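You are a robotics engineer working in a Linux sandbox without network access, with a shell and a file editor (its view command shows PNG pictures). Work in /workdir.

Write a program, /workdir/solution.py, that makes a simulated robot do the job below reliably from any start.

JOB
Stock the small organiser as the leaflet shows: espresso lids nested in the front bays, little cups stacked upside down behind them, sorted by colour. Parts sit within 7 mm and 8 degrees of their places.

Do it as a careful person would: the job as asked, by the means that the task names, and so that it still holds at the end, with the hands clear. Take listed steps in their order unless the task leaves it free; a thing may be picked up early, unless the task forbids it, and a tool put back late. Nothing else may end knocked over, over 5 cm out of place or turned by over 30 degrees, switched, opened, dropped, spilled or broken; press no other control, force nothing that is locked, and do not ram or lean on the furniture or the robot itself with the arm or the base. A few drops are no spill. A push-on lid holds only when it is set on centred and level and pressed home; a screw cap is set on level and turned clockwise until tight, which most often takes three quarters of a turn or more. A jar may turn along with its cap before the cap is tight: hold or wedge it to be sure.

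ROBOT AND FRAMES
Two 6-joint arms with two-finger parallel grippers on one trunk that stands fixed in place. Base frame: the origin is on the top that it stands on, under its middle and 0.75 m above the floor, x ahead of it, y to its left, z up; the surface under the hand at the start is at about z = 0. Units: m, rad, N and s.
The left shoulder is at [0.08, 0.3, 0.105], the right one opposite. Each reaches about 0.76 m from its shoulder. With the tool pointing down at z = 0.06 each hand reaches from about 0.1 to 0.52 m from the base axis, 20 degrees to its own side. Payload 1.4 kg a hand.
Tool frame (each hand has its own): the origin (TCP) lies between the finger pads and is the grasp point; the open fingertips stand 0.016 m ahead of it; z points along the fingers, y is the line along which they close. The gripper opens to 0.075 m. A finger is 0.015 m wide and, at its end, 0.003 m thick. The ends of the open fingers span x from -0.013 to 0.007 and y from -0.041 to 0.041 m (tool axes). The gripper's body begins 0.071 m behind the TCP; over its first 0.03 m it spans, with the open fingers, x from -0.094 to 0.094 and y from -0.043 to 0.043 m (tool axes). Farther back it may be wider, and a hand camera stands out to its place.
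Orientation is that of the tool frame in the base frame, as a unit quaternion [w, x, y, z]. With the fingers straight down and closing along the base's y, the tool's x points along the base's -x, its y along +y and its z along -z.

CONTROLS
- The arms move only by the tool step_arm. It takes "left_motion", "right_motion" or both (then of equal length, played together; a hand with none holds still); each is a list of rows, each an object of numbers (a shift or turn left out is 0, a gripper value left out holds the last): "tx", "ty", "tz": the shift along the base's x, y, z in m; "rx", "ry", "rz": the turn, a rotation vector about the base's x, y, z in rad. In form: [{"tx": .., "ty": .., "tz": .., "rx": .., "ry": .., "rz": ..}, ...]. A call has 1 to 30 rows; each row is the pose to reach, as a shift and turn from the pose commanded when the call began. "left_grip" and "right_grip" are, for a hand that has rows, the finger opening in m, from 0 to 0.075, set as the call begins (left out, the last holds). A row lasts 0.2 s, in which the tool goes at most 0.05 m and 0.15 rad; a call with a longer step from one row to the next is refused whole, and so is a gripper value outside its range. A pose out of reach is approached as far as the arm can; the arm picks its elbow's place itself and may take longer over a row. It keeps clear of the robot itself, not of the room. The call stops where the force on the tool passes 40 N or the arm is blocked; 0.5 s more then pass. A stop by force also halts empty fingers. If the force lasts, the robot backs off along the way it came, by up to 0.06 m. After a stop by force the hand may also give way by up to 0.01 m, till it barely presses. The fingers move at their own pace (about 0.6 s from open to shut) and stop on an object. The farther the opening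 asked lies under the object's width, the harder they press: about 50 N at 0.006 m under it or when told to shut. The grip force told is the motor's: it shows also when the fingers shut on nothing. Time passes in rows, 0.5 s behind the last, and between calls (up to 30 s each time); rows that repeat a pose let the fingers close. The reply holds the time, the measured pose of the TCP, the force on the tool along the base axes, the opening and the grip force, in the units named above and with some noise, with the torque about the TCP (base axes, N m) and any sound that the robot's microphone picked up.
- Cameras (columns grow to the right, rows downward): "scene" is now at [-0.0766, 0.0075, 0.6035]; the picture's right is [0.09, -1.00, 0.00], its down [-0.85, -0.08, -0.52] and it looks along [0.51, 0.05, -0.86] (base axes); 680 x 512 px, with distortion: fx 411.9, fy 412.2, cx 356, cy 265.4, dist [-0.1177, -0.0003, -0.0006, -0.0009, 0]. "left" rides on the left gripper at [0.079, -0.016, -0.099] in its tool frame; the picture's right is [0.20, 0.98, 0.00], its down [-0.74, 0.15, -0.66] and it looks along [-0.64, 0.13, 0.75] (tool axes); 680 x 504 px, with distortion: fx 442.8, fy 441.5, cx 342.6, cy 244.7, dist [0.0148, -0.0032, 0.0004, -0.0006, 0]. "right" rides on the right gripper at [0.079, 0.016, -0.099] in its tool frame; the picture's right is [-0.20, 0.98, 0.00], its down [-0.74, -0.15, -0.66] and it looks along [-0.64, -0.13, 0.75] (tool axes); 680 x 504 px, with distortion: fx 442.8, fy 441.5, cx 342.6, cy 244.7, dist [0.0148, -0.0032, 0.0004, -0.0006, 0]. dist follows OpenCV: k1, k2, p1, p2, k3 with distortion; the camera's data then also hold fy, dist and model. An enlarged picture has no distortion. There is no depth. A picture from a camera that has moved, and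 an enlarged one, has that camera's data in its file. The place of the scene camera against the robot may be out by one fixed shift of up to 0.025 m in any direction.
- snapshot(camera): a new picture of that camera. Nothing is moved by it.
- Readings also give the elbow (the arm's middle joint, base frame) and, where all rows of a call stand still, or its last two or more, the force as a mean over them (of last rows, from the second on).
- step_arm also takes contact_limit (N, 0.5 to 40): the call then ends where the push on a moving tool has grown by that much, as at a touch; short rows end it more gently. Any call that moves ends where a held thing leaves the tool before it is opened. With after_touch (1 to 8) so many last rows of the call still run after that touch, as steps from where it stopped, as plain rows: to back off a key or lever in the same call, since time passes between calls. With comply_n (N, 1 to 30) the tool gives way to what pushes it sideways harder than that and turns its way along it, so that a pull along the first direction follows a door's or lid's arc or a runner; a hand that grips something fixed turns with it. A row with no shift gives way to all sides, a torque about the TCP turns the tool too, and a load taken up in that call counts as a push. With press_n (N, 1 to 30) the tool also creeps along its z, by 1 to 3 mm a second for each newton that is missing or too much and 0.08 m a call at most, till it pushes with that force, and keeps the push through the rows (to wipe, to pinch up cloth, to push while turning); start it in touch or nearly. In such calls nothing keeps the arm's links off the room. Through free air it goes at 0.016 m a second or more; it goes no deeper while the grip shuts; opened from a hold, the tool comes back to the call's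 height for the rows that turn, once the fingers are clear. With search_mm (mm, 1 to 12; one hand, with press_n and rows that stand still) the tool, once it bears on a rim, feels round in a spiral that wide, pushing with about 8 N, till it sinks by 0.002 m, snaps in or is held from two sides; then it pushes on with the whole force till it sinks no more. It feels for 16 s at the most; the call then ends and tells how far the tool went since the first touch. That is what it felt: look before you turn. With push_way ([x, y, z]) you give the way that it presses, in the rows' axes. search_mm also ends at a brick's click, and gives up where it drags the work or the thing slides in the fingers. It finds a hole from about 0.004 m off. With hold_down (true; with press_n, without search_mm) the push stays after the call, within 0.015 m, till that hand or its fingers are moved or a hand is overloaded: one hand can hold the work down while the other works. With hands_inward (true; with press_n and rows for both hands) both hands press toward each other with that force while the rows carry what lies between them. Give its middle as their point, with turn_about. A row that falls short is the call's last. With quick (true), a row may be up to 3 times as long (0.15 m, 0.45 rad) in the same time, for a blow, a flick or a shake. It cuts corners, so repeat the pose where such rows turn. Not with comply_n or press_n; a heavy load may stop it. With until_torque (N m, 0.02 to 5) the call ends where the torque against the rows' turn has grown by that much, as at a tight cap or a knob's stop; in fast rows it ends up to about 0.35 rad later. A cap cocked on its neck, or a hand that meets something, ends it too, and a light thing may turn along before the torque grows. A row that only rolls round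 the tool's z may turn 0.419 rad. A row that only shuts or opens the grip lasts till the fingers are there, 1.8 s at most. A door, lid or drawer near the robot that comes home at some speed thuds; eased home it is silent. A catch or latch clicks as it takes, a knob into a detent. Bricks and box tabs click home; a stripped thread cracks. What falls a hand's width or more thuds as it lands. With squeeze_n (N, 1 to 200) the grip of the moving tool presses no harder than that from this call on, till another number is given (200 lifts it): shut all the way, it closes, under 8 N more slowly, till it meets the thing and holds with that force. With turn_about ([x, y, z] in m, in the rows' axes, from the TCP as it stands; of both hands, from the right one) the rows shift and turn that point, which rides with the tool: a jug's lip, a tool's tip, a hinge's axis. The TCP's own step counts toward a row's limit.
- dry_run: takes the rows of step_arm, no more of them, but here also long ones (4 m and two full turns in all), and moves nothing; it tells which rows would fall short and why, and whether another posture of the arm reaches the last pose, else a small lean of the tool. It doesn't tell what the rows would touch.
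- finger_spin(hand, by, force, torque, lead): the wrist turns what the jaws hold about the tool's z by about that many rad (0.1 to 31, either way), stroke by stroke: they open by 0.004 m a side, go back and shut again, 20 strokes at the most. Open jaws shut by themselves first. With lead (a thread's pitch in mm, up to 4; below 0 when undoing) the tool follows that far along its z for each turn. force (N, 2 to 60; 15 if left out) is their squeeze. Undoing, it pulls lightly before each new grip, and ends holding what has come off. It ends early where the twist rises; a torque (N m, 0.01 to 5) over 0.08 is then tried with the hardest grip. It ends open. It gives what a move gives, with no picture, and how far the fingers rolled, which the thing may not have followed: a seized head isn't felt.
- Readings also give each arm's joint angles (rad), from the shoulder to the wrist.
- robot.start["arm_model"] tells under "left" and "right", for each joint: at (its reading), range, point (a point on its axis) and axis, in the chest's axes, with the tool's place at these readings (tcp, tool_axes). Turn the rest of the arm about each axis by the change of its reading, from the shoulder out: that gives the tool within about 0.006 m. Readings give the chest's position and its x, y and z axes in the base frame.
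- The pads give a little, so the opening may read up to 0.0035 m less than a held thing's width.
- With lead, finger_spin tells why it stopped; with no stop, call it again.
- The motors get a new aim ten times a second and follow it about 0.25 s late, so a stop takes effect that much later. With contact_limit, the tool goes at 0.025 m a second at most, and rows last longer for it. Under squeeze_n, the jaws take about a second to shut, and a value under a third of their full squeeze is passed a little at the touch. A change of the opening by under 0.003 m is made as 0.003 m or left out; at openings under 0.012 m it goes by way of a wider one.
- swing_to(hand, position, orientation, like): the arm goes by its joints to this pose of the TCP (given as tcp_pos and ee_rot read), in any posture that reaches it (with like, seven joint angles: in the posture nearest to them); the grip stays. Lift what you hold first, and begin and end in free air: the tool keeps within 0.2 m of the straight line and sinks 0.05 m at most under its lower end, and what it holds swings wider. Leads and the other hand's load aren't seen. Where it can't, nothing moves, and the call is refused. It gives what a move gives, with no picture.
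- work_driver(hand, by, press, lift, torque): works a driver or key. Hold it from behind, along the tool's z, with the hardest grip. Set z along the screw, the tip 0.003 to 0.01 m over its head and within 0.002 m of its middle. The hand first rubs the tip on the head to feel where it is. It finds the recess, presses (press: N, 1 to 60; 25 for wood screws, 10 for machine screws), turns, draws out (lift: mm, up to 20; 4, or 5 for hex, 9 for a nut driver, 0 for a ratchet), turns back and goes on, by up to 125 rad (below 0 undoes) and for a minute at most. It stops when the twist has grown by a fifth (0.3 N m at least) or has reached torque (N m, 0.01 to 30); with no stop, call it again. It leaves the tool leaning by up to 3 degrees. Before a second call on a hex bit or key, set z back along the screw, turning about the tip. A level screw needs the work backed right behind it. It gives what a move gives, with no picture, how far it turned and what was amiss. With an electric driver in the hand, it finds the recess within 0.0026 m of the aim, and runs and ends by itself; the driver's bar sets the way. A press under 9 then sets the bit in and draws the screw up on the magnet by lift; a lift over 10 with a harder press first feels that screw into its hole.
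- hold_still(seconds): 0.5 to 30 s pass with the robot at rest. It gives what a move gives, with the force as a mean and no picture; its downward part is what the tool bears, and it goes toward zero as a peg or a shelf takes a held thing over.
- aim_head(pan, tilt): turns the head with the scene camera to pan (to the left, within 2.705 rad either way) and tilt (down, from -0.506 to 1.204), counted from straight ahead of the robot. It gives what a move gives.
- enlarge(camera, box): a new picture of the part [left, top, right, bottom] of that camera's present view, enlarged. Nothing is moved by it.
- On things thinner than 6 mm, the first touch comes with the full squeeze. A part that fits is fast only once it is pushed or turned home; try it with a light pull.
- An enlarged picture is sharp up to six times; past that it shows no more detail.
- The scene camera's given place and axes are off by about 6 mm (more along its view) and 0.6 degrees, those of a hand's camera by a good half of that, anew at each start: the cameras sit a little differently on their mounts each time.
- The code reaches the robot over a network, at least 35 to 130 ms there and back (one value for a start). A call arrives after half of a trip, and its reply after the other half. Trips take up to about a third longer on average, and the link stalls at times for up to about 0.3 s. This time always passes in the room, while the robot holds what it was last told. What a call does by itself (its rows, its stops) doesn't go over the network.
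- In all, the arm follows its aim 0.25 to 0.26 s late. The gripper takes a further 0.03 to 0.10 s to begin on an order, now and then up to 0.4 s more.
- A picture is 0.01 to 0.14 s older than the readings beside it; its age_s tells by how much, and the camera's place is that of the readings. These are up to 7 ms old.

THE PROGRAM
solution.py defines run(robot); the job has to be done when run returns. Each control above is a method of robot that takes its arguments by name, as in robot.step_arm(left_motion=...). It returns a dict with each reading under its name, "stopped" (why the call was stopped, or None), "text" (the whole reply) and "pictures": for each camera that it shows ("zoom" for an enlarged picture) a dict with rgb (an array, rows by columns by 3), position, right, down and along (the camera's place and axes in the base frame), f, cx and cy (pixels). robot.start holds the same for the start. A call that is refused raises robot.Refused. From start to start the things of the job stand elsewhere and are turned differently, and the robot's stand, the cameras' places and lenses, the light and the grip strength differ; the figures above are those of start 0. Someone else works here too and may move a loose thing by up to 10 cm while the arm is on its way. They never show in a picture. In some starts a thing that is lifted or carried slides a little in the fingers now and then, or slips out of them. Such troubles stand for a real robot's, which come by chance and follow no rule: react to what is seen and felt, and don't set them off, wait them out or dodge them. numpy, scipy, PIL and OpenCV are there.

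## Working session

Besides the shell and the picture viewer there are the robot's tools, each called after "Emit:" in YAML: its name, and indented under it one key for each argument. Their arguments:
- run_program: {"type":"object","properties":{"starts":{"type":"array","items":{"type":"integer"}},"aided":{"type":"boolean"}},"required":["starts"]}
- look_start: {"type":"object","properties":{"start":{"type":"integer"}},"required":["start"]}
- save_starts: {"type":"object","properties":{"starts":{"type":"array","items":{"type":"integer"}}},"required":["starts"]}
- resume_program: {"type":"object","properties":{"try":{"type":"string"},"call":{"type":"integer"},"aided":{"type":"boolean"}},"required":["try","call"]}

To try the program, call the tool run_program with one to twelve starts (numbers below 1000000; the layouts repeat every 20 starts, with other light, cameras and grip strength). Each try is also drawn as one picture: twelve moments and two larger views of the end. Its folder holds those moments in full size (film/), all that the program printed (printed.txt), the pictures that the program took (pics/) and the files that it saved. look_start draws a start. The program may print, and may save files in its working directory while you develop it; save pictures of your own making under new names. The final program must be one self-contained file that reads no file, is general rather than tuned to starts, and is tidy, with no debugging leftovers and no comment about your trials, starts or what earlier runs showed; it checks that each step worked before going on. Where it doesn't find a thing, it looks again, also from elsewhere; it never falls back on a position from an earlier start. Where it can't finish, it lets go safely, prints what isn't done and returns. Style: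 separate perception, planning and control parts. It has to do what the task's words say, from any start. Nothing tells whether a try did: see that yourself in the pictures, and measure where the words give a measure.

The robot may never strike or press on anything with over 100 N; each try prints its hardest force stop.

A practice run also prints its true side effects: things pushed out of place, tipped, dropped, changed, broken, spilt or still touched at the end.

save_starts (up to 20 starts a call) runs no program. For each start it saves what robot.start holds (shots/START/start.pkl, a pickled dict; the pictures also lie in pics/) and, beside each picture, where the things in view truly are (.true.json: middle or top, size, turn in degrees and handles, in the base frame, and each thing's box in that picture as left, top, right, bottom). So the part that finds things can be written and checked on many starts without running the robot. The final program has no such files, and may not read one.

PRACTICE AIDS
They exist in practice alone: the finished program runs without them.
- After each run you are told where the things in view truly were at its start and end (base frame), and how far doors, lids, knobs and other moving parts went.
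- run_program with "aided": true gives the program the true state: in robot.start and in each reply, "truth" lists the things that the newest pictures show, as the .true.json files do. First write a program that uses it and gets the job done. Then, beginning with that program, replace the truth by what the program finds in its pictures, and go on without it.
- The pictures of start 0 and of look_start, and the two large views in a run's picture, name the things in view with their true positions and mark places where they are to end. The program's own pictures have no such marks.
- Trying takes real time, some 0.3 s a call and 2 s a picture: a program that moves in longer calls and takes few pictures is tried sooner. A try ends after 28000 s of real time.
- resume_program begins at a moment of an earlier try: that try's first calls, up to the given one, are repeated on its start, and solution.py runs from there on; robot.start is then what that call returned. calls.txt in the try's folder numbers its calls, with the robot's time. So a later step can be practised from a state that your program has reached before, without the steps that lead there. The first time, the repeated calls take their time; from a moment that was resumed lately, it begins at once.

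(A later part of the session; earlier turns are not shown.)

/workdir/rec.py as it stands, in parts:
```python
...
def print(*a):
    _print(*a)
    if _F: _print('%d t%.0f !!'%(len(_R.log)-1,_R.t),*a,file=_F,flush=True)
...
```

```bash
cd /workdir; cat src/h_control.py src/i_job.py
```

```text
# =============================================================================
# Control: one arm with its gripper and camera
# =============================================================================

ROW_KEYS = ("tx", "ty", "tz", "rx", "ry", "rz")


class Trouble(Exception):
    """A step did not work out; the table has to be looked at afresh."""


class Arm:
    def __init__(self, robot, name):
        self.robot, self.name, self.state = robot, name, robot.start
        self.model = ArmModel(robot.start["arm_model"][name], robot.start["chest position"])
        self.mount = inverse(self.reading) @ View(robot.start["pictures"][name]).pose

    @property
    def reading(self):
        w, x, y, z = self.state[f"{self.name}_ee_rot"]
        return make_pose(self.state[f"{self.name}_tcp_pos"], Rotation.from_quat([x, y, z, w]).as_matrix())

    @property
    def joints(self):
        return np.array(self.state[f"{self.name}_joint angles"])[self.model.used]

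    @property
    def pose(self):
        """Where the tool is believed to be truly."""
        return self.model.true_pose(self.reading, self.joints)

    @property
    def gap(self):
        return self.state[f"{self.name}_finger_gap"]

    @property
    def feels_part(self):
        return self.state[f"{self.name}_grip_force"] > 0.35

    def step(self, steps, grip=None):
        """Plays rows of shifts and turns from the pose last commanded; tells whether they all ran."""
        options = {f"{self.name}_motion": [dict(zip(ROW_KEYS, map(float, step))) for step in steps]}
        if grip is not None:
            options[f"{self.name}_grip"] = float(grip)
        try:
            self.state = self.robot.step_arm(**options)
        except self.robot.Refused as refusal:
            raise Trouble(f"the {self.name} arm refused a move: {refusal}")
        stop = self.state["stopped"]
        if stop or "out of reach" in self.state["text"]: log('STOP', stop=stop, arm=self)  #DEV
        # A part that gives in the grip may be told as gone while the fingers still bear on it.
        if stop and not ("left the tool" in stop and (self.feels_part or not np.any(steps))):
            raise Trouble(f"the {self.name} arm stopped: {stop}")
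        return not stop and "out of reach" not in self.state["text"]

    def grip(self, opening):
        if not self.step([np.zeros(6)], opening):
            self.step([np.zeros(6)])

    def follow(self, goals, pace=0.03, grip=None):
        """Moves through these true poses, pace metres a row. A goal that is just out of reach is passed by."""
        goals = list(self.model.solve(np.array(goals))[0])
        for _ in range(4):
            if self._play(goals, pace, grip):
                return
            apart = [np.linalg.norm(difference(goal, self.reading) * (1, 1, 1, 0.1, 0.1, 0.1)) for goal in goals]
            goals = goals[min(int(np.argmin(apart)) + 1, len(goals) - 1):]
            if apart[-1] < 6 * MM:
                return
        raise Trouble(f"the {self.name} arm does not get to where it should")

    def _play(self, readings, pace, grip):
        corners = [self.reading, *readings]
        steps = np.array([difference(b, a) for a, b in zip(corners, corners[1:])])
        lengths = np.maximum(np.linalg.norm(steps[:, :3], axis=1) / pace, np.linalg.norm(steps[:, 3:], axis=1) / 0.14)
        marks = np.r_[0, np.cumsum(lengths + 1e-9)]
        places = np.interp(np.linspace(0, marks[-1], int(marks[-1]) + 2), marks, np.arange(len(marks)))
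        legs = np.minimum(places.astype(int), len(steps) - 1)
        rows = [moved(corners[leg], (place - leg) * steps[leg]) for leg, place in zip(legs, places)]
        return all(self.step([difference(row, rows[first]) for row in rows[first + 1:first + 21]], grip)
                   for first in range(0, len(rows) - 1, 20))

    def near(self, goal, within):
        step = difference(goal, self.pose)
        return np.linalg.norm(step[:3]) < within and np.linalg.norm(step[3:]) < 0.6 * DEG * within / MM

    def settle(self, goal, within=2 * MM):
        """Works off what the soft joints leave of the way to goal."""
        for _ in range(2):
            if self.near(goal, within):
                return
            self.follow([goal])
        if not self.near(goal, within + 6 * MM):
            raise Trouble(f"the {self.name} arm does not get to where it should")

    def descend(self, goal):
        """Goes down to goal ever more slowly, so that each leg works off the lag of the one before."""
        for above, pace in ((40 * MM, 0.015), (20 * MM, 0.012), (8 * MM, 0.008), (0.0, 0.004)):
            stage = shifted(goal, above * UP)
            if self.pose[2, 3] > stage[2, 3] + 0.35 * above:
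                self.follow([stage], pace)
                log('down', err=difference(goal, self.pose), arm=self)  #DEV
                lacking = stage[:3, 3] - self.pose[:3, 3]
                if np.linalg.norm(np.minimum(lacking, (np.inf, np.inf, 0))) > 8 * MM:
                    raise Trouble(f"something is in the {self.name} hand's way")
        if self.pose[2, 3] > goal[2, 3] + 2 * MM:
            self.follow([goal])
            log('down+', err=difference(goal, self.pose), arm=self)  #DEV

    def picture(self):
        return self.robot.snapshot(camera=self.name)["pictures"][self.name]

    def view(self, picture=None):
        """A picture of the hand's camera from where it is now, with the fingers masked."""
        view = View(picture or self.picture(), self.pose @ self.mount)
        for hull in FingersShape(self.gap).hulls():
            view.cover(apply(self.pose, hull))
        return view

    def find_mount(self, picture):
        """Measures the camera's true place on the gripper from how it sees the fingers; tells if that worked."""
        fit = search_outline(View(picture, self.mount), FingersShape(self.gap), np.eye(4),
                             belief(3 * MM, 0.3 * DEG), 8 * MM, 4 * MM)
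        log('mount', fit=fit, err=difference(fit.pose, np.eye(4)))  #DEV
        if fit.support > 0.55:
            self.mount = inverse(fit.pose) @ self.mount
        return fit.support > 0.55

    def locate(self, view, shape, pose, lately=None):
        """Finds a thing that stands near pose, and learns from that where the tool is.

        Returns the thing's pose as the tool now has it, or None; lately is what the look just before returned.
        The view's pose is brought up to date.
        """
        tool, carry = self.pose, np.eye(6)
        carry[:3, 3:] = np.cross(np.eye(3), pose[:3, 3] - tool[:3, 3]).T
        if lately is None:
            doubt = carry @ self.model.doubt(self.joints) @ carry.T
            reach = min(5 * MM + 2.5 * np.sqrt(np.diag(doubt)[:3].max()), 0.06)
            turns = np.outer((0, -4, 4) if shape is ORGANISER else 0, UP) * DEG
            spread = 2 * doubt + belief(reach / 2, 0.0, yaw=3 * DEG, height=0.0)
            fit = search_outline(view, shape, pose, spread, reach, min(reach / 2, 0.016), turns)
        else:
            fit = search_outline(view, shape, lately, belief(3 * MM, 0.7 * DEG), 4 * MM, tries=2)
        log('locate', fit=fit, err=difference(fit.pose, pose if lately is None else lately), again=lately is not None)  #DEV
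        if lately is not None and (fit.seen < 0.1 or fit.seen < 0.2 and 0.33 < fit.support < 0.45):
            return lately
        if fit.support < (0.45 if shape is ORGANISER else 0.37) or fit.seen < 0.1:
            self.model.forget(0.05)
            return None
        in_tool = inverse(tool) @ fit.pose
        noise = belief(2 * MM, 0.1 * DEG, yaw=0.5 * DEG if shape is ORGANISER else 1.0, height=0.5 * MM)
        back = np.linalg.inv(carry)
        self.model.learn(self.joints, back @ difference(pose, fit.pose), back @ (4 * fit.spread + noise) @ back.T)
        view.pose = self.pose @ self.mount
        return self.pose @ in_tool

    def see_held(self, view, part, in_hand):
        """The part's pose in the tool, looked for near in_hand; None if it can't be made out."""
        closing, expected, spread = in_hand[1, :3], self.pose @ in_hand, belief(4 * MM, 3 * DEG)
        squeeze = min(self.gap / HANDLING[part.shape].width, 1.0)
        warp = make_pose(rotation=np.eye(3) + (squeeze - 1) * np.outer(closing, closing))
        shape = SqueezedShape(part.shape, warp[:3, :3])
        fits = [fit_outline(view, shape, expected, spread), *likely_fits(view, shape, expected, spread, 8 * MM, 8 * MM, tries=6)]
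        marks = [mark_turn(view, part.shape, fit.pose @ warp, part.colour) for fit in fits]
        # An outline may also lie well on other edges of the part, but then its mark is not found.
        scores = [fit.support + 0.2 * (mark is not None) - np.linalg.norm(difference(fit.pose, expected)[:3]) / 0.1
                  for fit, mark in zip(fits, marks)]
        fit, mark = fits[np.argmax(scores)], marks[np.argmax(scores)]
        if max(scores) < 0.5:
            log('held?', fit=fit, arm=self, mark=mark)  #DEV
            return None
        seen = spun(fit.pose, mark if mark and abs(mark) < 40 * DEG else 0.0)
        log('held', fit=fit, err=difference(seen, expected), arm=self, mark=mark)  #DEV
        return inverse(self.pose) @ seen


# =============================================================================
# The job
# =============================================================================

class Job:
    """Moves one part at a time, and looks over the table with both arms at rest before each move."""
    PATIENCE = 7      # steps in a row that may fail
    MOST_STEPS = 70
    DEMANDS = (0.8, 0.9, 1.0, 1.0, 1.0, np.inf)    # on a part in its bay, by how often it has been found wanting

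    def __init__(self, robot):
        self.robot, self.table = robot, Table()
        self.surveyor = Surveyor(robot, self.table)
        self.arms = {hand: Arm(robot, hand) for hand in HANDS}
        self.planner = None
        self.uncalibrated = list(self.arms.values())
        self.away = None       # the arm that isn't at rest
        self.way_out = None    # the height to which it must rise before it may go sideways
        self.held = None       # the move whose part is in the hand
        self.in_hand = None    # that part's pose in the tool
        self.aim = None        # the hand and the tool pose that are being tried
        self.failures = []     # those that did not work
        self.faults = dict.fromkeys(LEAFLET, 0)

    def run(self):
        for arm in self.arms.values():
            self.withdraw(arm)
        failed = 0
        for _ in range(self.MOST_STEPS):
            try:
                self.survey()
                if not self.next_step():
                    break
                failed = 0
            except Trouble as trouble:
                print(f"Trying again, because {trouble}.")
                self.failures += [self.aim] if self.aim else []
                failed += 1
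            self.aim = None
            self.go_to_rest()
            if failed >= self.PATIENCE:
                break
        self.free_hand()
        self.report()

    def next_step(self):
        """Returns whether there was anything left to do."""
        bay = next((bay for bay in LEAFLET if self.table.lacking(bay)), None)
        if bay is None:
            return False
        if self.uncalibrated:
            self.calibrate(self.uncalibrated[0])
            return True
        move = self.planner.next_move(bay, self.held)
        if move is None:
            raise Trouble(f"none of the {bay} can be found or reached")
        log('MOVE', move=move)  #DEV
        if self.held is None:
            self.pick(move)
        if move.target.bay is None:
            self.set_down(move)
        else:
            self.stock(move)
        return True

    def free_hand(self):
        """Sets down whatever is still held."""
        for _ in range(3):
            move = self.held and self.planner.setting_down(self.held)
            if move is None:
                return
            try:
                self.set_down(move)
            except Trouble as trouble:
                print(f"Setting down again, because {trouble}.")
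                self.failures.append(self.aim)
            self.go_to_rest()

    def report(self):
        for bay in LEAFLET:
            placed = sum(part.deviation(self.table.organiser @ bay.seat(level)) < 1
                         for level, part in enumerate(self.table.stocked[bay]))
            if placed < bay.count:
                print(f"Not done: {bay.count - placed} of the {bay} not in place.")

    def survey(self):
        self.table.carried = [self.held.part] if self.held else []
        if not self.surveyor.survey():
            raise Trouble("the organiser is not to be seen")
        for bay in LEAFLET:
            for part in bay.own(self.table.loose_in(bay)):
                self.judge(bay, part)
        self.planner = Planner(self.table, {hand: arm.model for hand, arm in self.arms.items()}, self.failures)
        log('survey', table=self.table)  #DEV

    def judge(self, bay, part):
        """Counts a part that lies in its bay as stocked if it sits well. Otherwise it will be taken up again."""
        log('judge', dev=round(part.deviation(self.table.next_seat(bay)), 2))  #DEV
        if part.deviation(self.table.next_seat(bay)) < self.DEMANDS[self.faults[bay]]:
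            self.table.loose.remove(part)
            self.table.stocked[bay].append(part)
            self.faults[bay] = 0
        else:
            print(f"The {part} does not sit well.")
            self.faults[bay] += 1

    # ---- Getting about

    def withdraw(self, arm):
        """Takes an arm from where it starts out of the scene camera's sight."""
        found = arm.find_mount(self.robot.start["pictures"][arm.name])
        model = arm.model
        arm.follow([*model.way(arm.pose, model.gate, 8), *model.way(model.gate, model.parking, 12)], grip=OPEN)
        if not found:
            arm.find_mount(arm.picture())

    def route(self, arm, start, end):
        points = gripper_points(arm.gap)
        if self.held:
            points = np.vstack([points, apply(self.in_hand, self.held.part.shape.hull())])
        return self.planner.route(arm.name, start, end, points)

    def travel(self, arm, goal):
        lead = [arm.pose] if self.away is arm else arm.model.way(arm.pose, arm.model.gate, 12)
        self.away = arm
        arm.follow([*lead, *self.route(arm, lead[-1], goal)])
        arm.settle(goal, 10 * MM)

    def rise(self, arm):
        if self.way_out is not None:
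            arm.follow([shifted(arm.pose, (self.way_out - arm.pose[2, 3]) * UP)], pace=0.01)
            self.way_out = None

    def go_to_rest(self):
        for _ in range(3):
            arm = self.away
            if arm is None:
                return
            try:
                self.rise(arm)
                if self.held:
                    self.check_hold(arm)
                gate = arm.model.gate
                arm.follow([*self.route(arm, arm.pose, gate), *arm.model.way(gate, arm.model.parking, 12)],
                           grip=None if self.held else OPEN)
                self.away = None
            except Trouble as trouble:
                print(f"Drawing back again, because {trouble}.")

    # ---- Looking with a hand's camera

    def calibrate(self, arm):
        """Learns how far the arm's readings are out, by looking at the organiser from two sides."""
        organiser, side = self.table.organiser, arm.model.side
        arm.model.forget()
        for (x, y, z), yaw, lean in (((-0.10, 0.07, 0.125), -20, 15), ((-0.06, 0.12, 0.135), -75, 20)):
            self.travel(arm, organiser @ tool_pose((x, side * y, z), side * yaw * DEG, lean * DEG))
            self.sight_organiser(arm, arm.view())
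        self.go_to_rest()
        self.survey()
        if np.linalg.norm(difference(self.table.organiser, organiser) * (1, 1, 1, 0.1, 0.1, 0.1)) > 4 * MM:
            raise Trouble("the organiser has been moved")
        self.uncalibrated.remove(arm)

    def sight_organiser(self, arm, view, lately=None):
        for part in self.table.in_bays():
            if part.shape is CUP:
                view.cover(apply(part.pose, CUP.hull()), 8)
        found = arm.locate(view, ORGANISER, self.table.organiser, lately)
        if found is None:
            raise Trouble("the organiser is not where it was")
        return upright(found[:3, 3], yaw_of(found))

    def sight_part(self, arm, part, lately=None):
        view = arm.view()
        for hull in self.table.hulls_before(part, view.eye):
            view.cover(hull, 6)
        shape = part.shape if self.table.bay_at(part.place) is None else CrownShape(part.shape)
        found = arm.locate(view, shape, part.pose, lately)
        if found is None:
            raise Trouble(f"the {part} is not there")
        angle = mark_turn(view, part.shape, found, part.colour)
        log('mark', mark=angle)  #DEV
        if angle is not None:
            part.pose = spun(part.pose, yaw_of(inverse(part.pose) @ found) + angle)
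            if abs(angle) > 12 * DEG:
                raise Trouble(f"the {part} is turned otherwise than it seemed")
        return make_pose(found[:3, 3], part.pose[:3, :3])

    def check_hold(self, arm):
        """Makes sure that the part is in the hand and notes how it sits; returns the view of that."""
        view, part = arm.view(), self.held.part
        seen = arm.see_held(view, part, self.in_hand)
        if seen is None:
            self.held = None
            raise Trouble(f"the {part.colour} {part.shape.name} is not in the hand")
        self.in_hand = seen
        return view

    def has_slid(self, arm):
        """Whether the part is seen to sit otherwise in the hand than it did; if so, that is noted."""
        part = self.held.part
        seen = arm.see_held(arm.view(), part, self.in_hand)
        if seen is None:
            return False
        change = inverse(self.in_hand) @ seen
        if np.linalg.norm(change[:2, 3]) < 3.5 * MM and abs(yaw_of(change)) < 4 * DEG:
            return False
        self.in_hand = seen
        log('SLID', err=difference(change, np.eye(4)))  #DEV
        return True

    # ---- Handling a part

    def come_over(self, arm, site, tool, grip=None):
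        """From where the camera looked at the site, to just over this tool pose in it."""
        hover = shifted(tool, site.hover * UP)
        if site.bay is None:
            arm.follow([hover], grip=grip)
        else:
            arm.follow([shifted(tool, site.clear * UP), hover], 0.015, grip)
        arm.settle(hover)
        self.way_out = hover[2, 3]

    def pick(self, move):
        arm, part, site = self.arms[move.hand], move.part, self.planner.site_at(move.part.pose)
        self.aim = move.hand, part.pose @ move.grasp
        self.travel(arm, site.look_from(part.pose @ move.grasp))
        pose = self.sight_part(arm, part)
        self.come_over(arm, site, pose @ move.grasp, site.opening(part.shape))
        pose = self.sight_part(arm, part, pose)
        on_stack = site.bay is not None and len(self.table.stocked[site.bay]) > 0
        arm.descend(shifted(pose @ move.grasp, on_stack * 1.5 * MM * UP))
        if part.shape is LID and not on_stack:
            arm.step([(0, 0, -2 * MM, 0, 0, 0)])
        for opening in HANDLING[part.shape].closing:
            arm.grip(opening)
        log('grip', err=difference(pose @ move.grasp, arm.pose), arm=arm)  #DEV
        self.table.loose.remove(part)
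        self.held, self.in_hand = move, inverse(arm.pose) @ pose
        self.rise(arm)
        self.check_hold(arm)

    def tool_for(self, pose):
        return pose @ inverse(self.in_hand)

    def let_go(self, arm, site):
        part = self.held.part
        arm.grip(site.opening(part.shape))
        log('open', arm=arm)  #DEV
        self.held = None
        self.table.loose.append(Part(part.shape, part.colour, site.pose))
        self.rise(arm)

    def set_down(self, move):
        arm, site = self.arms[move.hand], move.target
        self.aim = move.hand, site.pose @ move.grasp
        self.travel(arm, shifted(self.tool_for(site.pose), site.hover * UP))
        self.check_hold(arm)
        self.way_out = arm.pose[2, 3]
        arm.descend(shifted(self.tool_for(site.pose), 1.5 * MM * UP))
        self.let_go(arm, site)

    def stock(self, move):
        arm, site, bay = self.arms[move.hand], move.target, move.target.bay
        drop = HANDLING[bay.shape].drop if self.table.stocked[bay] else 2.5 * MM
        seat = inverse(self.table.organiser) @ site.pose
        self.aim = move.hand, site.pose @ move.grasp
        self.travel(arm, site.look_from(self.tool_for(site.pose)))
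        organiser = self.sight_organiser(arm, self.check_hold(arm))
        for _ in range(3):
            self.rise(arm)
            self.come_over(arm, site, self.tool_for(organiser @ seat))
            organiser = self.sight_organiser(arm, self.check_hold(arm), organiser)
            tool = self.tool_for(organiser @ seat)
            arm.descend(shifted(tool, drop * UP))
            if not self.has_slid(arm):
                break
        self.let_go(arm, site)
        arm.follow([shifted(tool, site.clear * UP)], grip=OPEN)


def run(robot):
    Job(robot).run()
```

```bash
cd /workdir; cat rec.py; cat /tmp/x_fault.py; cat t31.py; cat t34.py; cat t36.py; cat t32.py; cat pv.py
```

```text
# ---- dev recording
import pickle as _pk, time as _tm
class Rec:
    def __init__(s,robot):
        s._r=robot; s.start=robot.start; s.Refused=robot.Refused; s.log=[('start',{},robot.start)]; s.truth=robot.start.get('truth'); s.t=0
    def __getattr__(s,n):
        f=getattr(s._r,n)
        def g(**a):
            r=f(**a); s.log.append((n,a,r)); s.t=r.get('time_s',s.t)
            if r.get('truth'): s.truth=r['truth']
            return r
        return g
    def save(s): _pk.dump(s.log,open('log.pkl','wb'))
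np.set_printoptions(precision=1,suppress=True,linewidth=200)
def md(d): return np.r_[d[:3]/MM,d[3:]/DEG]
_R=None; _F=None; _print=print
def print(*a):
    _print(*a)
    if _F: _print('%d t%.0f !!'%(len(_R.log)-1,_R.t),*a,file=_F,flush=True)
def log(tag,fit=None,err=None,arm=None,move=None,table=None,**k):
    o=['%d t%.0f'%(len(_R.log)-1,_R.t) if _R else '',tag]
    if fit is not None: o.append('s%.2f v%.2f'%(fit.support,fit.seen))
    if err is not None: o.append(str(md(err)))
    if arm is not None: o.append('gap %.1f/%.1f Fz %.1f'%(arm.gap/MM,arm.state[arm.name+'_grip_force'],arm.state[arm.name+'_force'][2]))
    if 'mark' in k: m=k.pop('mark'); o.append('mark '+('None' if m is None else '%.0f'%(m/DEG)))
    if move is not None:
        G=move.part.pose@move.grasp; Q=move.target.pose@move.grasp; yaw=lambda G: np.arctan2(-G[0,1],G[1,1])/DEG
        o.append('%s %s lean %.0f yaw %.0f -> %.0f %s cost %.1f'%(move.part,move.hand,np.arcsin(-move.grasp[2,0]*-1)/DEG*-1,yaw(G),yaw(Q),'BAY' if move.target.bay else move.target.pose[:2,3]/MM,move.cost))
    if table is not None:
        o.append('org %s %.1f loose %d all %s'%(table.organiser[:2,3]/MM,yaw_of(table.organiser)/DEG,len(table.loose),not table.lost()))
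    if k: o.append(str(k))
    if tag in('SEAT','survey') and _R and _R.truth:
        T=_R.truth if isinstance(_R.truth,list) else _R.truth['things']
        org=[t for t in T if t['name']=='small organiser']
        if org and tag=='survey':
            O=upright((*org[0]['centre'][:2],0),(org[0]['yaw']+90)*DEG)
            for t in T:
                if t['name'] in('espresso lid','little paper cup'):
                    p=apply(inverse(O),t['centre'])/MM
                    if abs(p[0])<80 and abs(p[1])<101: o.append('\n      TRUE %s %s z %.0f yaw %.0f tilt %s'%(t['name'][-3:],np.array([p[0]-np.sign(p[0])*38.3,p[1]-np.sign(p[1])*49.5]),t['foot_top_z'][0]*1000,t['yaw']-org[0]['yaw'],t['tilt']))
                    elif t['tilt']>3: o.append('\n      TRUE TIPPED %s'%t)
    _print(*o,file=_F,flush=True)
_run=run
def run(robot):
    global _R,_F
    _R=Rec(robot); _F=open('dev.txt','w')
    try: _run(_R)
    finally: _R.save()


# ---- fault injection (practice only)
import dataclasses as _dc
_stock, _let, _desc = Job.stock, Job.let_go, Arm.descend
FAULTS = {}
def stock(self, move):
    bay = move.target.bay
    self.true_site = move.target
    f = FAULTS.pop((LEAFLET.index(bay), len(self.table.stocked[bay])), None)
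    if f: log('INJECT', f=f)
    if f == 'drop': self.arms[move.hand].dropit = True
    elif f: move.target = _dc.replace(move.target, pose=move.target.pose @ upright((f[0] * MM, f[1] * MM, 0), f[2] * DEG))
    _stock(self, move)
def let_go(self, arm, site): _let(self, arm, self.true_site if site.bay else site)
def descend(self, goal):
    if getattr(self, 'dropit', False):
        self.dropit = False
        self.grip(70 * MM)
        raise Trouble('injected drop')
    _desc(self, goal)
Job.stock, Job.let_go, Arm.descend = stock, let_go, descend
_run2 = run
def run(robot):
    FAULTS.clear()
    if int(robot.start['left_tcp_pos'][0] * 1e4) % 2:
        FAULTS.update({(0, 0): (0, 0, 13), (1, 1): (0, 0, -13), (2, 0): (0, 0, -13), (2, 2): (0, 0, 12), (3, 1): 'drop', (3, 2): (0, 0, -12)})
    else:
        FAULTS.update({(0, 1): (0, 0, 13), (1, 0): (0, 9, 0), (2, 1): (0, 0, 13), (2, 3): (0, 0, -12), (3, 0): (0, -8, 0), (2, 0): 'drop'})
    _run2(robot)
from dev import *
np.set_printoptions(precision=1)
D=pickle.load(open('insp.pkl','rb')); R={}; last={}
class S(Surveyor):
    def enlarged(s,w,p): return w
for d,k,pic,pose,org,st in D:
    t=Table(); t.organiser=org; close=S(None,t)._close_up(View(pic,pose))
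    for b,bay in enumerate(LEAFLET):
        if not st[b]:
            for sh in (LID,CUP):
                if len(st[0])==2:
                    f=measure_in_bay(close,Part(sh,'white',org@bay.seat(0)),True)
                    if f: print('FALSE',d,k,bay,sh.name)
            continue
        _,p,yaw,tilt=st[b][-1]; n=len(st[b]); seat=org@bay.seat(n-1)
        key=d,b,n
        m=measure_in_bay(close,last.get(key) or Part(bay.shape,bay.colour,seat))
        if m is None: print('NONE',d,k,bay); continue
        if key in last: R.setdefault((str(bay),'again'),[]).append([m.deviation(last[key].pose)*100]); continue
        last[key]=m
        mid=apply(inverse(org)@m.pose,(0,0,bay.shape.height/2))
        R.setdefault((str(bay),'first'),[]).append(np.r_[m.deviation(seat)*100,(mid-p)/MM,wrap(yaw_of(inverse(org)@m.pose)-yaw*DEG,bay.shape.period)/DEG])
        if (d,b,n-1) in last:
            m=measure_in_bay(close,last[d,b,n-1]); R.setdefault((str(bay),'below'),[]).append([999 if m is None else m.deviation(last[d,b,n-1].pose)*100])
for k,v in sorted(R.items()):
    a=np.array(v); print(k,len(a),'min',a.min(0),'med',np.median(a,0),'max',a.max(0), np.sort(a[:,0])[-4:])
from dev import *
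np.set_printoptions(precision=1)
SH={'lid':LID,'cup':CUP}; rng=np.random.default_rng(1)
R={}
class A: pass
for d in sorted(glob.glob('runs/018_*'))[int(sys.argv[1])::2]:
    rec=pickle.load(open(d+'/log.pkl','rb')); AA=[a for a in pickle.load(open(d+'/aux.pkl','rb')) if a[0]=='held']
    for _,k,h,vp,op,tool,gap,sh,col,ih,res in AA:
        shape=SH[sh]
        inbay=(tool@ih)[2,3]<(0.03 if shape is LID else 0.055) and 0.2<(tool@ih)[0,3] and abs((tool@ih)[1,3]-0.025)<0.08
        if inbay: continue
        v=View(rec[k][2]['pictures'][h],vp); v.open=op; a=A(); a.pose=tool; a.gap=gap; part=Part(shape,col,None)
        r0=Arm.see_held(a,v,part,ih)
        if res is None or r0 is None: print(d[-2:],k,col,sh,'old',res is not None,'new',r0 is not None,'gap %.1f'%(gap/MM)); continue
        e=mmdeg(difference(tool@r0,tool@res))
        if np.linalg.norm(e[:3])>1.5: print(d[-2:],k,col,sh,'new-old',e,'new-prior',mmdeg(difference(tool@r0,tool@ih)))
        if col not in('black',) and k%3: continue
        for amp in (0,1):
            p=moved(r0,np.r_[(rng.normal(size=3)*(1.5,1,1.5) if amp==0 else rng.normal(size=3)*(4.5,1,4.5))*MM,rng.normal(size=3)*(1+2*amp)*DEG])
            r=Arm.see_held(a,v,part,p); e=99 if r is None else np.linalg.norm(r[:3,3]-r0[:3,3])/MM
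            R.setdefault(amp,[]).append(e)
            if e>3: print('   ',d[-2:],k,col,amp,'start',mmdeg(difference(p,r0)),'end',r is not None and mmdeg(difference(r,r0)))
for k,v in sorted(R.items()):
    a=np.array(v); print(k,len(a),'>2mm',(a>2).sum(),'>3',(a>3).sum(),'>5',(a>5).sum())
from dev import *
np.set_printoptions(precision=1)
SH={'lid':LID,'cup':CUP}; R={}
def truth_at(r,pose,shape):
    T=r['truth']; T=T if isinstance(T,list) else T['things']
    c=[x for x in T if x['name']==('espresso lid' if shape is LID else 'little paper cup') and np.linalg.norm(np.array(x['centre'][:2])-pose[:2,3])<0.04]
    return max(c,key=lambda x:x['centre'][2]) if c else None
cases=[]
if sys.argv[1]=='0':
  for d in sorted(glob.glob('runs/018_*')):
    rec=pickle.load(open(d+'/log.pkl','rb')); seen=set()
    for _,k,vp,sh,col,pose,anyhow,res in [a for a in pickle.load(open(d+'/aux.pkl','rb')) if a[0]=='bay']:
        t=truth_at(rec[k][2],pose,SH[sh])
        if t is None: continue
        key=(tuple(t['centre']),t['yaw'],t['tilt'])
        if key in seen: continue
        seen.add(key); cases.append((d[-2:],k,View(rec[k][2]['pictures']['zoom'],vp),SH[sh],col,pose,t['tilt']))
else:
  class S(Surveyor):
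    def enlarged(s,w,p): return w
  seen=set()
  for d,k,pic,pose,org,st in pickle.load(open('insp.pkl','rb')):
    t=Table(); t.organiser=org; close=S(None,t)._close_up(View(pic,pose))
    for b,bay in enumerate(LEAFLET):
        if st[b] and (d,b,len(st[b])) not in seen:
            seen.add((d,b,len(st[b]))); cases.append((d[-2:],k,close,bay.shape,bay.colour,org@bay.seat(len(st[b])-1),st[b][-1][3]))
sl=np.vstack([np.zeros(3), ring(14 * DEG, 0, np.arange(6) * np.pi / 3)])
for d,k,v,shape,col,pose,tilt in cases:
    a=search_outline(v,CrownShape(shape),pose,belief(4*MM,(2 if shape is LID else 1)*DEG,height=1*MM),10*MM)
    b=search_outline(v,CrownShape(shape),pose,belief(6*MM,8*DEG,height=3*MM),10*MM,turns=sl,tries=8)
    ta,tb=(angle_between(f.pose[:3,2],UP)/DEG for f in (a,b)); ma,mb=(mark_turn(v,shape,f.pose,col) for f in (a,b))
    if tilt>2 or b.support>a.support+0.04 or tb>6 or a.support<0.62: print(d,k,col,shape.name,'true tilt',tilt,'| level %.2f t%.0f %s | aslant %.2f t%.0f %s'%(a.support,ta,ma and round(ma/DEG),b.support,tb,mb and round(mb/DEG)),mmdeg(difference(b.pose,a.pose))[:3])
print(len(cases))
# replays a run with the program that made it, and dumps the inputs of some perception calls
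import sys,pickle,glob,os
src=open(sys.argv[1]).read(); os.makedirs('/tmp/rp',exist_ok=True)
for d in sys.argv[2:]:
    G={'__name__':'__main__'}; exec(src,G)
    class Replay:
        class Refused(Exception): pass
        def __init__(s,d):
            s.rec=pickle.load(open(f'/workdir/runs/{d}/log.pkl','rb')); s.start=s.rec[0][2]; s.k=0
        def __getattr__(s,n):
            def g(**a):
                s.k+=1
                if s.k>=len(s.rec) or s.rec[s.k][0]!=n: raise SystemExit('end of log %d'%s.k)
                return s.rec[s.k][2]
            return g
    r=Replay(d); out=[]; _sh=G['Arm'].see_held; _mb=G['measure_in_bay']
    def sh(self,view,part,in_hand):
        op=view.open.copy(); res=_sh(self,view,part,in_hand)
        out.append(('held',r.k,self.name,view.pose,op,self.pose,self.gap,part.shape.name,part.colour,in_hand,res)); return res
    def mb(view,part,anyhow=False):
        k=max(i for i in range(r.k+1) if r.rec[i][0]=='enlarge' and np.array_equal(np.asarray(r.rec[i][2]['pictures']['zoom']['rgb'][:9],np.float32),view.rgb[:9]))
        res=_mb(view,part,anyhow); out.append(('bay',k,view.pose,part.shape.name,part.colour,part.pose,anyhow,res and res.pose)); return res
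    np=G['np']; G['Arm'].see_held=sh; G['measure_in_bay']=mb; G['Rec'].save=lambda s:0; os.chdir('/tmp/rp')
    try: G['run'](r)
    except SystemExit as e: print(e)
    pickle.dump(out,open(f'/workdir/runs/{d}/aux.pkl','wb')); print(d,len(out),r.k,flush=True)
from dev import *
# pv.py run cols scale gamma call call ...   (pictures by call index; a-b ranges take all hand pictures)
d=glob.glob('runs/'+sys.argv[1])[0]; rec=pickle.load(open(d+'/log.pkl','rb')); ims=[]
for a in sys.argv[5:]:
    ks=range(int(a.split('-')[0]),int(a.split('-')[1])+1) if '-' in a else [int(a)]
    for k in ks:
        if k<len(rec):
            for n,p in (rec[k][2].get('pictures') or {}).items():
                if '-' in a and n not in HANDS: continue
                ims.append(label(np.ascontiguousarray((255*(np.asarray(p['rgb'])/255)**float(sys.argv[4])).astype(np.uint8)),'%d %s'%(k,n),(5,30),1.0))
sheet(ims,cols=int(sys.argv[2]),scale=float(sys.argv[3]))
```

```bash
cd /workdir; cat dev.py; grep -h ' held ' runs/017_*/dev.txt runs/018_*/dev.txt | sed -E 's/.*gap ([0-9.]+)\/([-0-9.]+).*/\1 \2/' | python -c "
import sys,numpy as np
a=np.array([l.split() for l in sys.stdin],float)
for m,n in ((a[:,0]>57,'lid'),(a[:,0]<57,'cup')):
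    print(n,m.sum(),np.percentile(a[m,0],[0,1,5,50,95,100]),np.percentile(a[m,1],[0,1,5,25,50,95,100]))
"; grep -h ' open ' runs/017_*/dev.txt runs/018_*/dev.txt | sed -E 's/.*gap ([0-9.]+)\/([-0-9.]+).*/\1 \2/' | python -c "
import sys,numpy as np
a=np.array([l.split() for l in sys.stdin],float)
print(len(a),np.percentile(a[:,1],[0,1,5,25,50,95,99,100]))
"; grep -n '!!\|SLID\|held?' runs/017*/dev.txt runs/018*/dev.txt | cut -c1-200
```

```text
import pickle, json, sys, glob, os, dataclasses
exec(''.join(open(f).read() for f in sorted(glob.glob('/workdir/src/*.py'))))
def log(*a,**k): pass
from PIL import Image
from scipy.optimize import least_squares
np.set_printoptions(precision=2,suppress=True,linewidth=170)
def loadlog(d): return {n:e for n,e in pickle.load(open(f'/workdir/runs/{d}/log.pkl','rb')) if 'pic' in e}
def toolpose(e,h):
    q=e[h+'_ee_rot']; return make_pose(e[h+'_tcp_pos'],Rotation.from_quat([q[1],q[2],q[3],q[0]]).as_matrix())
def draw(view,items,gamma=0.7,scale=1):
    im=(255*(view.rgb/255)**gamma).astype(np.uint8)
    im[view.open==0]=(im[view.open==0]*0.6+np.array([0,0,70])).astype(np.uint8)
    im=cv2.resize(im,None,fx=scale,fy=scale,interpolation=cv2.INTER_CUBIC)
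    for it in items:
        shape,pose=it[:2]; col=it[2] if len(it)>2 else (255,0,0)
        _,px,_=outline_in(view,shape,pose)
        for p in px:
            if np.abs(p).max()<3000: cv2.circle(im,tuple(np.rint(((p+0.5)*scale-0.5)*16).astype(int)),14,col,-1,cv2.LINE_AA,4)
    return im
def sheet(ims,out='/workdir/v/a.png',cols=3,scale=1.0):
    ims=[cv2.resize(i,None,fx=scale,fy=scale,interpolation=cv2.INTER_AREA) if scale!=1 else i for i in ims]
    w=max(i.shape[1] for i in ims); h=max(i.shape[0] for i in ims)
    M=np.zeros((h*((len(ims)+cols-1)//cols),w*cols,3),np.uint8)
    for k,i in enumerate(ims): M[(k//cols)*h:(k//cols)*h+i.shape[0],(k%cols)*w:(k%cols)*w+i.shape[1]]=i
    Image.fromarray(M).save(out)
def label(im,t,at=(5,20),s=0.55):
    cv2.putText(im,t,at,0,s,(0,0,0),3); cv2.putText(im,t,at,0,s,(255,255,0),1); return im
def mmdeg(d): return np.r_[d[:3]/MM,d[3:]/DEG]
def nominal(h):
    s=1 if h=='right' else -1
    R=np.array([[-s*0.2030,0.9792,0],[-0.7384,-s*0.1531,-0.6569],[-0.6432,-s*0.1334,0.7540]]).T
    return make_pose([0.079,s*0.0162,-0.0996],Rotation.from_matrix(R).as_matrix())
U=np.array([MM,MM,MM,DEG,DEG,DEG])
def shapefit(items,mk,v,vsig,iters=4,reach=3):
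    """items: [view,arg,key,pose,prior,sig]; joint GN on shape + pose per key"""
    v0=v.copy(); keys=sorted({i[2] for i in items}); poses={i[2]:i[3] for i in items}; pri={i[2]:(i[4],i[5]) for i in items}
    n=len(v)
    for it in range(iters):
        N=n+6*len(keys); H=np.zeros((N,N)); g=np.zeros(N); rs=[]
        for view,arg,key,*_ in items:
            pose=poses[key]; pts,px,nr=outline_in(view,mk(v,arg),pose)
            off,stg=edges_across(view,px,nr,reach); w=stg*np.exp(-0.5*(off/(reach*0.6))**2); k=w.argmax(1); ar=np.arange(len(k))
            r=off[ar,k]; W=((w.max(1)>0.3)&view.shows(px))/(1+(r/1.0)**2)/4
            J=np.zeros((len(r),N))
            for j in range(n):
                for e in (1e-3,-1e-3,1e-5):
                    v2=v.copy(); v2[j]+=e; p2=outline_in(view,mk(v2,arg),pose)[1]
                    if p2.shape==px.shape and np.abs(p2-px).max()<1: J[:,j]=((p2-px)*nr).sum(1)/e; break
            o=n+6*keys.index(key)
            for j in range(6):
                d=np.zeros(6); d[j]=1e-3*U[j]
                J[:,o+j]=((view.project(apply(moved(pose,d)@inverse(pose),pts))-px)*nr).sum(1)/1e-3
            H+=J.T@(J*W[:,None]); g+=J.T@(W*r); rs.append(r[W>0])
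        H[:n,:n]+=np.diag(1/vsig**2); g[:n]+=(v0-v)/vsig**2
        for k in keys:
            o=n+6*keys.index(k); s=np.array(pri[k][1]); H[o:o+6,o:o+6]+=np.diag(1/s**2); g[o:o+6]+=mmdeg(difference(pri[k][0],poses[k]))/s**2
        d=np.linalg.solve(H,g); v=v+d[:n]
        for k in keys: o=n+6*keys.index(k); poses[k]=moved(poses[k],d[o:o+6]*U)
    print(v,'+-',np.sqrt(np.diag(np.linalg.inv(H))[:n]),'res',np.median(np.abs(np.concatenate(rs))),len(np.concatenate(rs)))
    return v,poses
class Replay:
    class Refused(Exception): pass
    def __init__(s,d):
        s.rec=pickle.load(open(glob.glob(f'/workdir/runs/{d}*/log.pkl')[0],'rb')); s.start=s.rec[0][2]; s.k=0
    def __getattr__(s,n):
        def g(**a):
            s.k+=1
            if s.k>=len(s.rec): raise SystemExit('end of log')
            assert s.rec[s.k][0]==n,(s.k,n,s.rec[s.k][0])
            return s.rec[s.k][2]
        return g
258 [0.  0.  0.  0.  0.  0.2 0.2 0.4]
runs/017_start42/dev.txt:39:61 t111 !! Trying again, because the white cup at (0.448, 0.186) is not there.
runs/017_start42/dev.txt:128:169 t270 !! Trying again, because the left arm does not get to where it should.
runs/017_start42/dev.txt:315:345 t543 !! Trying again, because the black lid at (0.349, 0.186) is not there.
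runs/017_start43/dev.txt:14:37 t80 !! Trying again, because the white cup at (0.450, -0.146) is not there.
runs/017_start43/dev.txt:32:62 t120 !! Trying again, because something is in the right hand's way.
runs/017_start43/dev.txt:295:337 t553 !! Trying again, because the black lid at (0.340, 0.275) is not there.
runs/017_start44/dev.txt:5:14 t29 !! Trying again, because the organiser is not where it was.
runs/017_start45/dev.txt:158:195 t352 !! Trying again, because the black lid at (0.237, 0.179) is not there.
runs/017_start45/dev.txt:283:306 t546 !! Trying again, because the left arm does not get to where it should.
runs/017_start45/dev.txt:303:317 t572 !! Trying again, because the left arm does not get to where it should.
runs/017_start46/dev.txt:118:154 t241 !! Trying again, because the left arm does not get to where it should.
runs/017_start47/dev.txt:424:427 t696 !! Trying again, because the left arm does not get to where it should.
runs/017_start47/dev.txt:448:437 t720 !! Trying again, because the left arm does not get to where it should.
runs/017_start48/dev.txt:346:344 t570 !! Trying again, because the white lid at (0.330, -0.260) is not there.
runs/017_start50/dev.txt:104:139 t231 !! Trying again, because the brown cup at (0.430, 0.141) is not there.
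runs/017_start50/dev.txt:115:147 t251 !! Trying again, because the brown cup at (0.452, 0.087) is turned otherwise than it seemed.
runs/017_start52/dev.txt:389:408 t680 !! Trying again, because the left arm does not get to where it should.
runs/018_start63/dev.txt:37:54 t90 SLID [ 3.9  1.3 -1.1 -0.3 -1.3  3.6]
runs/018_start63/dev.txt:45:62 t97 SLID [ 2.5  1.8 -1.2 -0.2  1.2  6. ]
runs/018_start63/dev.txt:52:70 t105 SLID [ 4.2  1.1 -1.3  0.1  0.1  1.7]
runs/018_start63/dev.txt:57:77 t115 !! The white cup at (0.367, 0.068) does not sit well.
runs/018_start63/dev.txt:124:156 t232 SLID [ 1.   0.7  1.7  0.6  1.2 -5. ]
runs/018_start63/dev.txt:192:231 t332 !! The brown cup at (0.366, -0.030) does not sit well.
runs/018_start63/dev.txt:247:281 t399 SLID [ 1.6  1.1 -0.6 -2.3  0.2  5. ]
runs/018_start63/dev.txt:254:289 t406 SLID [ 7.1  1.3 -3.5 -0.6 -1.  -0. ]
runs/018_start63/dev.txt:261:298 t414 held? s0.23 v0.91 gap 64.5/16.2 Fz 1.3
runs/018_start63/dev.txt:271:331 t446 !! The black lid at (0.287, -0.031) does not sit well.
runs/018_start63/dev.txt:321:379 t525 SLID [ 4.1 -0.  -1.6  0.6 -2.7 -2. ]
runs/018_start63/dev.txt:327:387 t533 held? s0.39 v0.84 gap 64.5/20.6 Fz 1.4
runs/018_start63/dev.txt:351:405 t565 held? s0.28 v0.98 gap 61.3/0.0 Fz -1.3
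runs/018_start63/dev.txt:352:405 t565 !! Trying again, because the black lid is not in the hand.
runs/018_start63/dev.txt:470:504 t736 SLID [ 9.3  0.  -4.4  0.7  0.5 -0. ]
runs/018_start63/dev.txt:485:519 t753 !! The black lid at (0.287, -0.036) does not sit well.
runs/018_start63/dev.txt:643:644 t936 !! Trying again, because injected drop.
runs/018_start63/dev.txt:644:646 t937 held? s0.17 v0.87 gap 69.9/0.2 Fz -0.4
runs/018_start63/dev.txt:645:646 t937 !! Drawing back again, because the white lid is not in the hand.
runs/018_start63/dev.txt:730:727 t1049 !! The white lid at (0.291, 0.068) does not sit well.
runs/018_start63/dev.txt:754:741 t1070 !! Trying again, because the right arm stopped: stopped in row 3 (right hand): the held thing left the tool; the commanded pose is now the measured one.
runs/018_start63/dev.txt:755:742 t1070 held? s0.20 v0.95 gap 62.4/0.1 Fz -0.7
runs/018_start63/dev.txt:756:742 t1070 !! Drawing back again, because the white lid is not in the hand.
runs/018_start63/dev.txt:768:770 t1099 !! The white lid at (0.289, 0.070) does not sit well.
runs/018_start65/dev.txt:84:113 t182 !! The white cup at (0.379, 0.080) does not sit well.
runs/018_start65/dev.txt:140:172 t264 !! The brown cup at (0.376, -0.009) does not sit well.
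runs/018_start65/dev.txt:217:252 t374 !! Trying again, because injected drop.
runs/018_start65/dev.txt:218:254 t375 held? s0.07 v0.98 gap 70.4/0.1 Fz 0.1
runs/018_start65/dev.txt:219:254 t375 !! Drawing back again, because the black lid is not in the hand.
runs/018_start65/dev.txt:259:311 t446 !! The black lid at (0.301, -0.020) does not sit well.
runs/018_start65/dev.txt:311:357 t521 held? s0.39 v0.88 gap 64.3/21.5 Fz 0.5
runs/018_start65/dev.txt:474:497 t736 !! The black lid at (0.301, -0.021) does not sit well.
runs/018_start65/dev.txt:502:520 t763 held? s0.41 v0.91 gap 64.0/20.7 Fz 4.9
runs/018_start67/dev.txt:40:61 t96 !! The white cup at (0.384, 0.084) does not sit well.
runs/018_start67/dev.txt:166:204 t298 !! The brown cup at (0.382, -0.014) does not sit well.
runs/018_start67/dev.txt:220:257 t367 held? s0.34 v0.91 gap 64.5/19.6 Fz -0.2
runs/018_start67/dev.txt:230:264 t377 !! The black lid at (0.308, -0.011) does not sit well.
runs/018_start67/dev.txt:247:278 t399 held? s0.18 v0.95 gap 62.0/0.1 Fz -0.7
runs/018_start67/dev.txt:248:278 t399 !! Trying again, because the black lid is not in the hand.
runs/018_start67/dev.txt:256:306 t426 !! The black lid at (0.309, -0.010) does not sit well.
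runs/018_start67/dev.txt:304:352 t506 held? s0.32 v0.89 gap 64.5/19.6 Fz 1.1
runs/018_start67/dev.txt:362:402 t589 held? s0.38 v0.88 gap 64.5/20.2 Fz 0.0
runs/018_start67/dev.txt:422:453 t674 held? s0.41 v0.87 gap 64.5/19.1 Fz 0.1
runs/018_start67/dev.txt:431:460 t684 !! The black lid at (0.306, -0.014) does not sit well.
runs/018_start67/dev.txt:458:482 t711 SLID [ 3.5 -1.1 -2.2  1.6 -1.7 -1. ]
runs/018_start67/dev.txt:490:510 t750 held? s0.39 v0.85 gap 64.5/20.4 Fz -0.9
runs/018_start67/dev.txt:491:510 t750 !! Trying again, because the black lid is not in the hand.
runs/018_start67/dev.txt:684:664 t998 !! Trying again, because injected drop.
runs/018_start67/dev.txt:685:666 t999 held? s0.11 v0.95 gap 70.5/0.1 Fz -0.4
runs/018_start67/dev.txt:686:666 t999 !! Drawing back again, because the white lid is not in the hand.
runs/018_start67/dev.txt:770:745 t1111 !! The white lid at (0.307, 0.084) does not sit well.
runs/018_start68/dev.txt:35:53 t90 SLID [ 2.6  1.4 -1.  -0.2  0.9  8.9]
runs/018_start68/dev.txt:51:71 t118 !! Trying again, because the white cup at (0.372, 0.280) is turned otherwise than it seemed.
runs/018_start68/dev.txt:61:78 t136 !! Trying again, because the white cup at (0.372, 0.280) is turned otherwise than it seemed.
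runs/018_start68/dev.txt:82:98 t171 !! Trying again, because the left arm does not get to where it should.
runs/018_start68/dev.txt:153:173 t284 !! The brown cup at (0.304, -0.016) does not sit well.
runs/018_start68/dev.txt:255:275 t433 !! Trying again, because injected drop.
runs/018_start68/dev.txt:256:277 t434 held? s0.15 v1.00 gap 70.3/0.1 Fz 0.1
runs/018_start68/dev.txt:257:277 t434 !! Drawing back again, because the black lid is not in the hand.
runs/018_start68/dev.txt:314:349 t538 held? s0.40 v0.83 gap 64.3/26.6 Fz 1.4
runs/018_start68/dev.txt:323:356 t549 !! The black lid at (0.226, -0.025) does not sit well.
runs/018_start68/dev.txt:438:450 t699 SLID [ 4.4 -0.6 -2.2  0.5 -0.4  0. ]
runs/018_start68/dev.txt:470:479 t739 held? s0.40 v0.82 gap 63.8/21.0 Fz -0.4
runs/018_start68/dev.txt:471:479 t739 !! Trying again, because the black lid is not in the hand.
runs/018_start68/dev.txt:543:538 t829 !! The black lid at (0.227, -0.025) does not sit well.Traceback (most recent call last):
  File "<string>", line 3, in <module>
    a=np.array([l.split() for l in sys.stdin],float)
ValueError: setting an array element with a sequence. The requested array has an inhomogeneous shape after 1 dimensions. The detected shape was (858,) + inhomogeneous part.
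```

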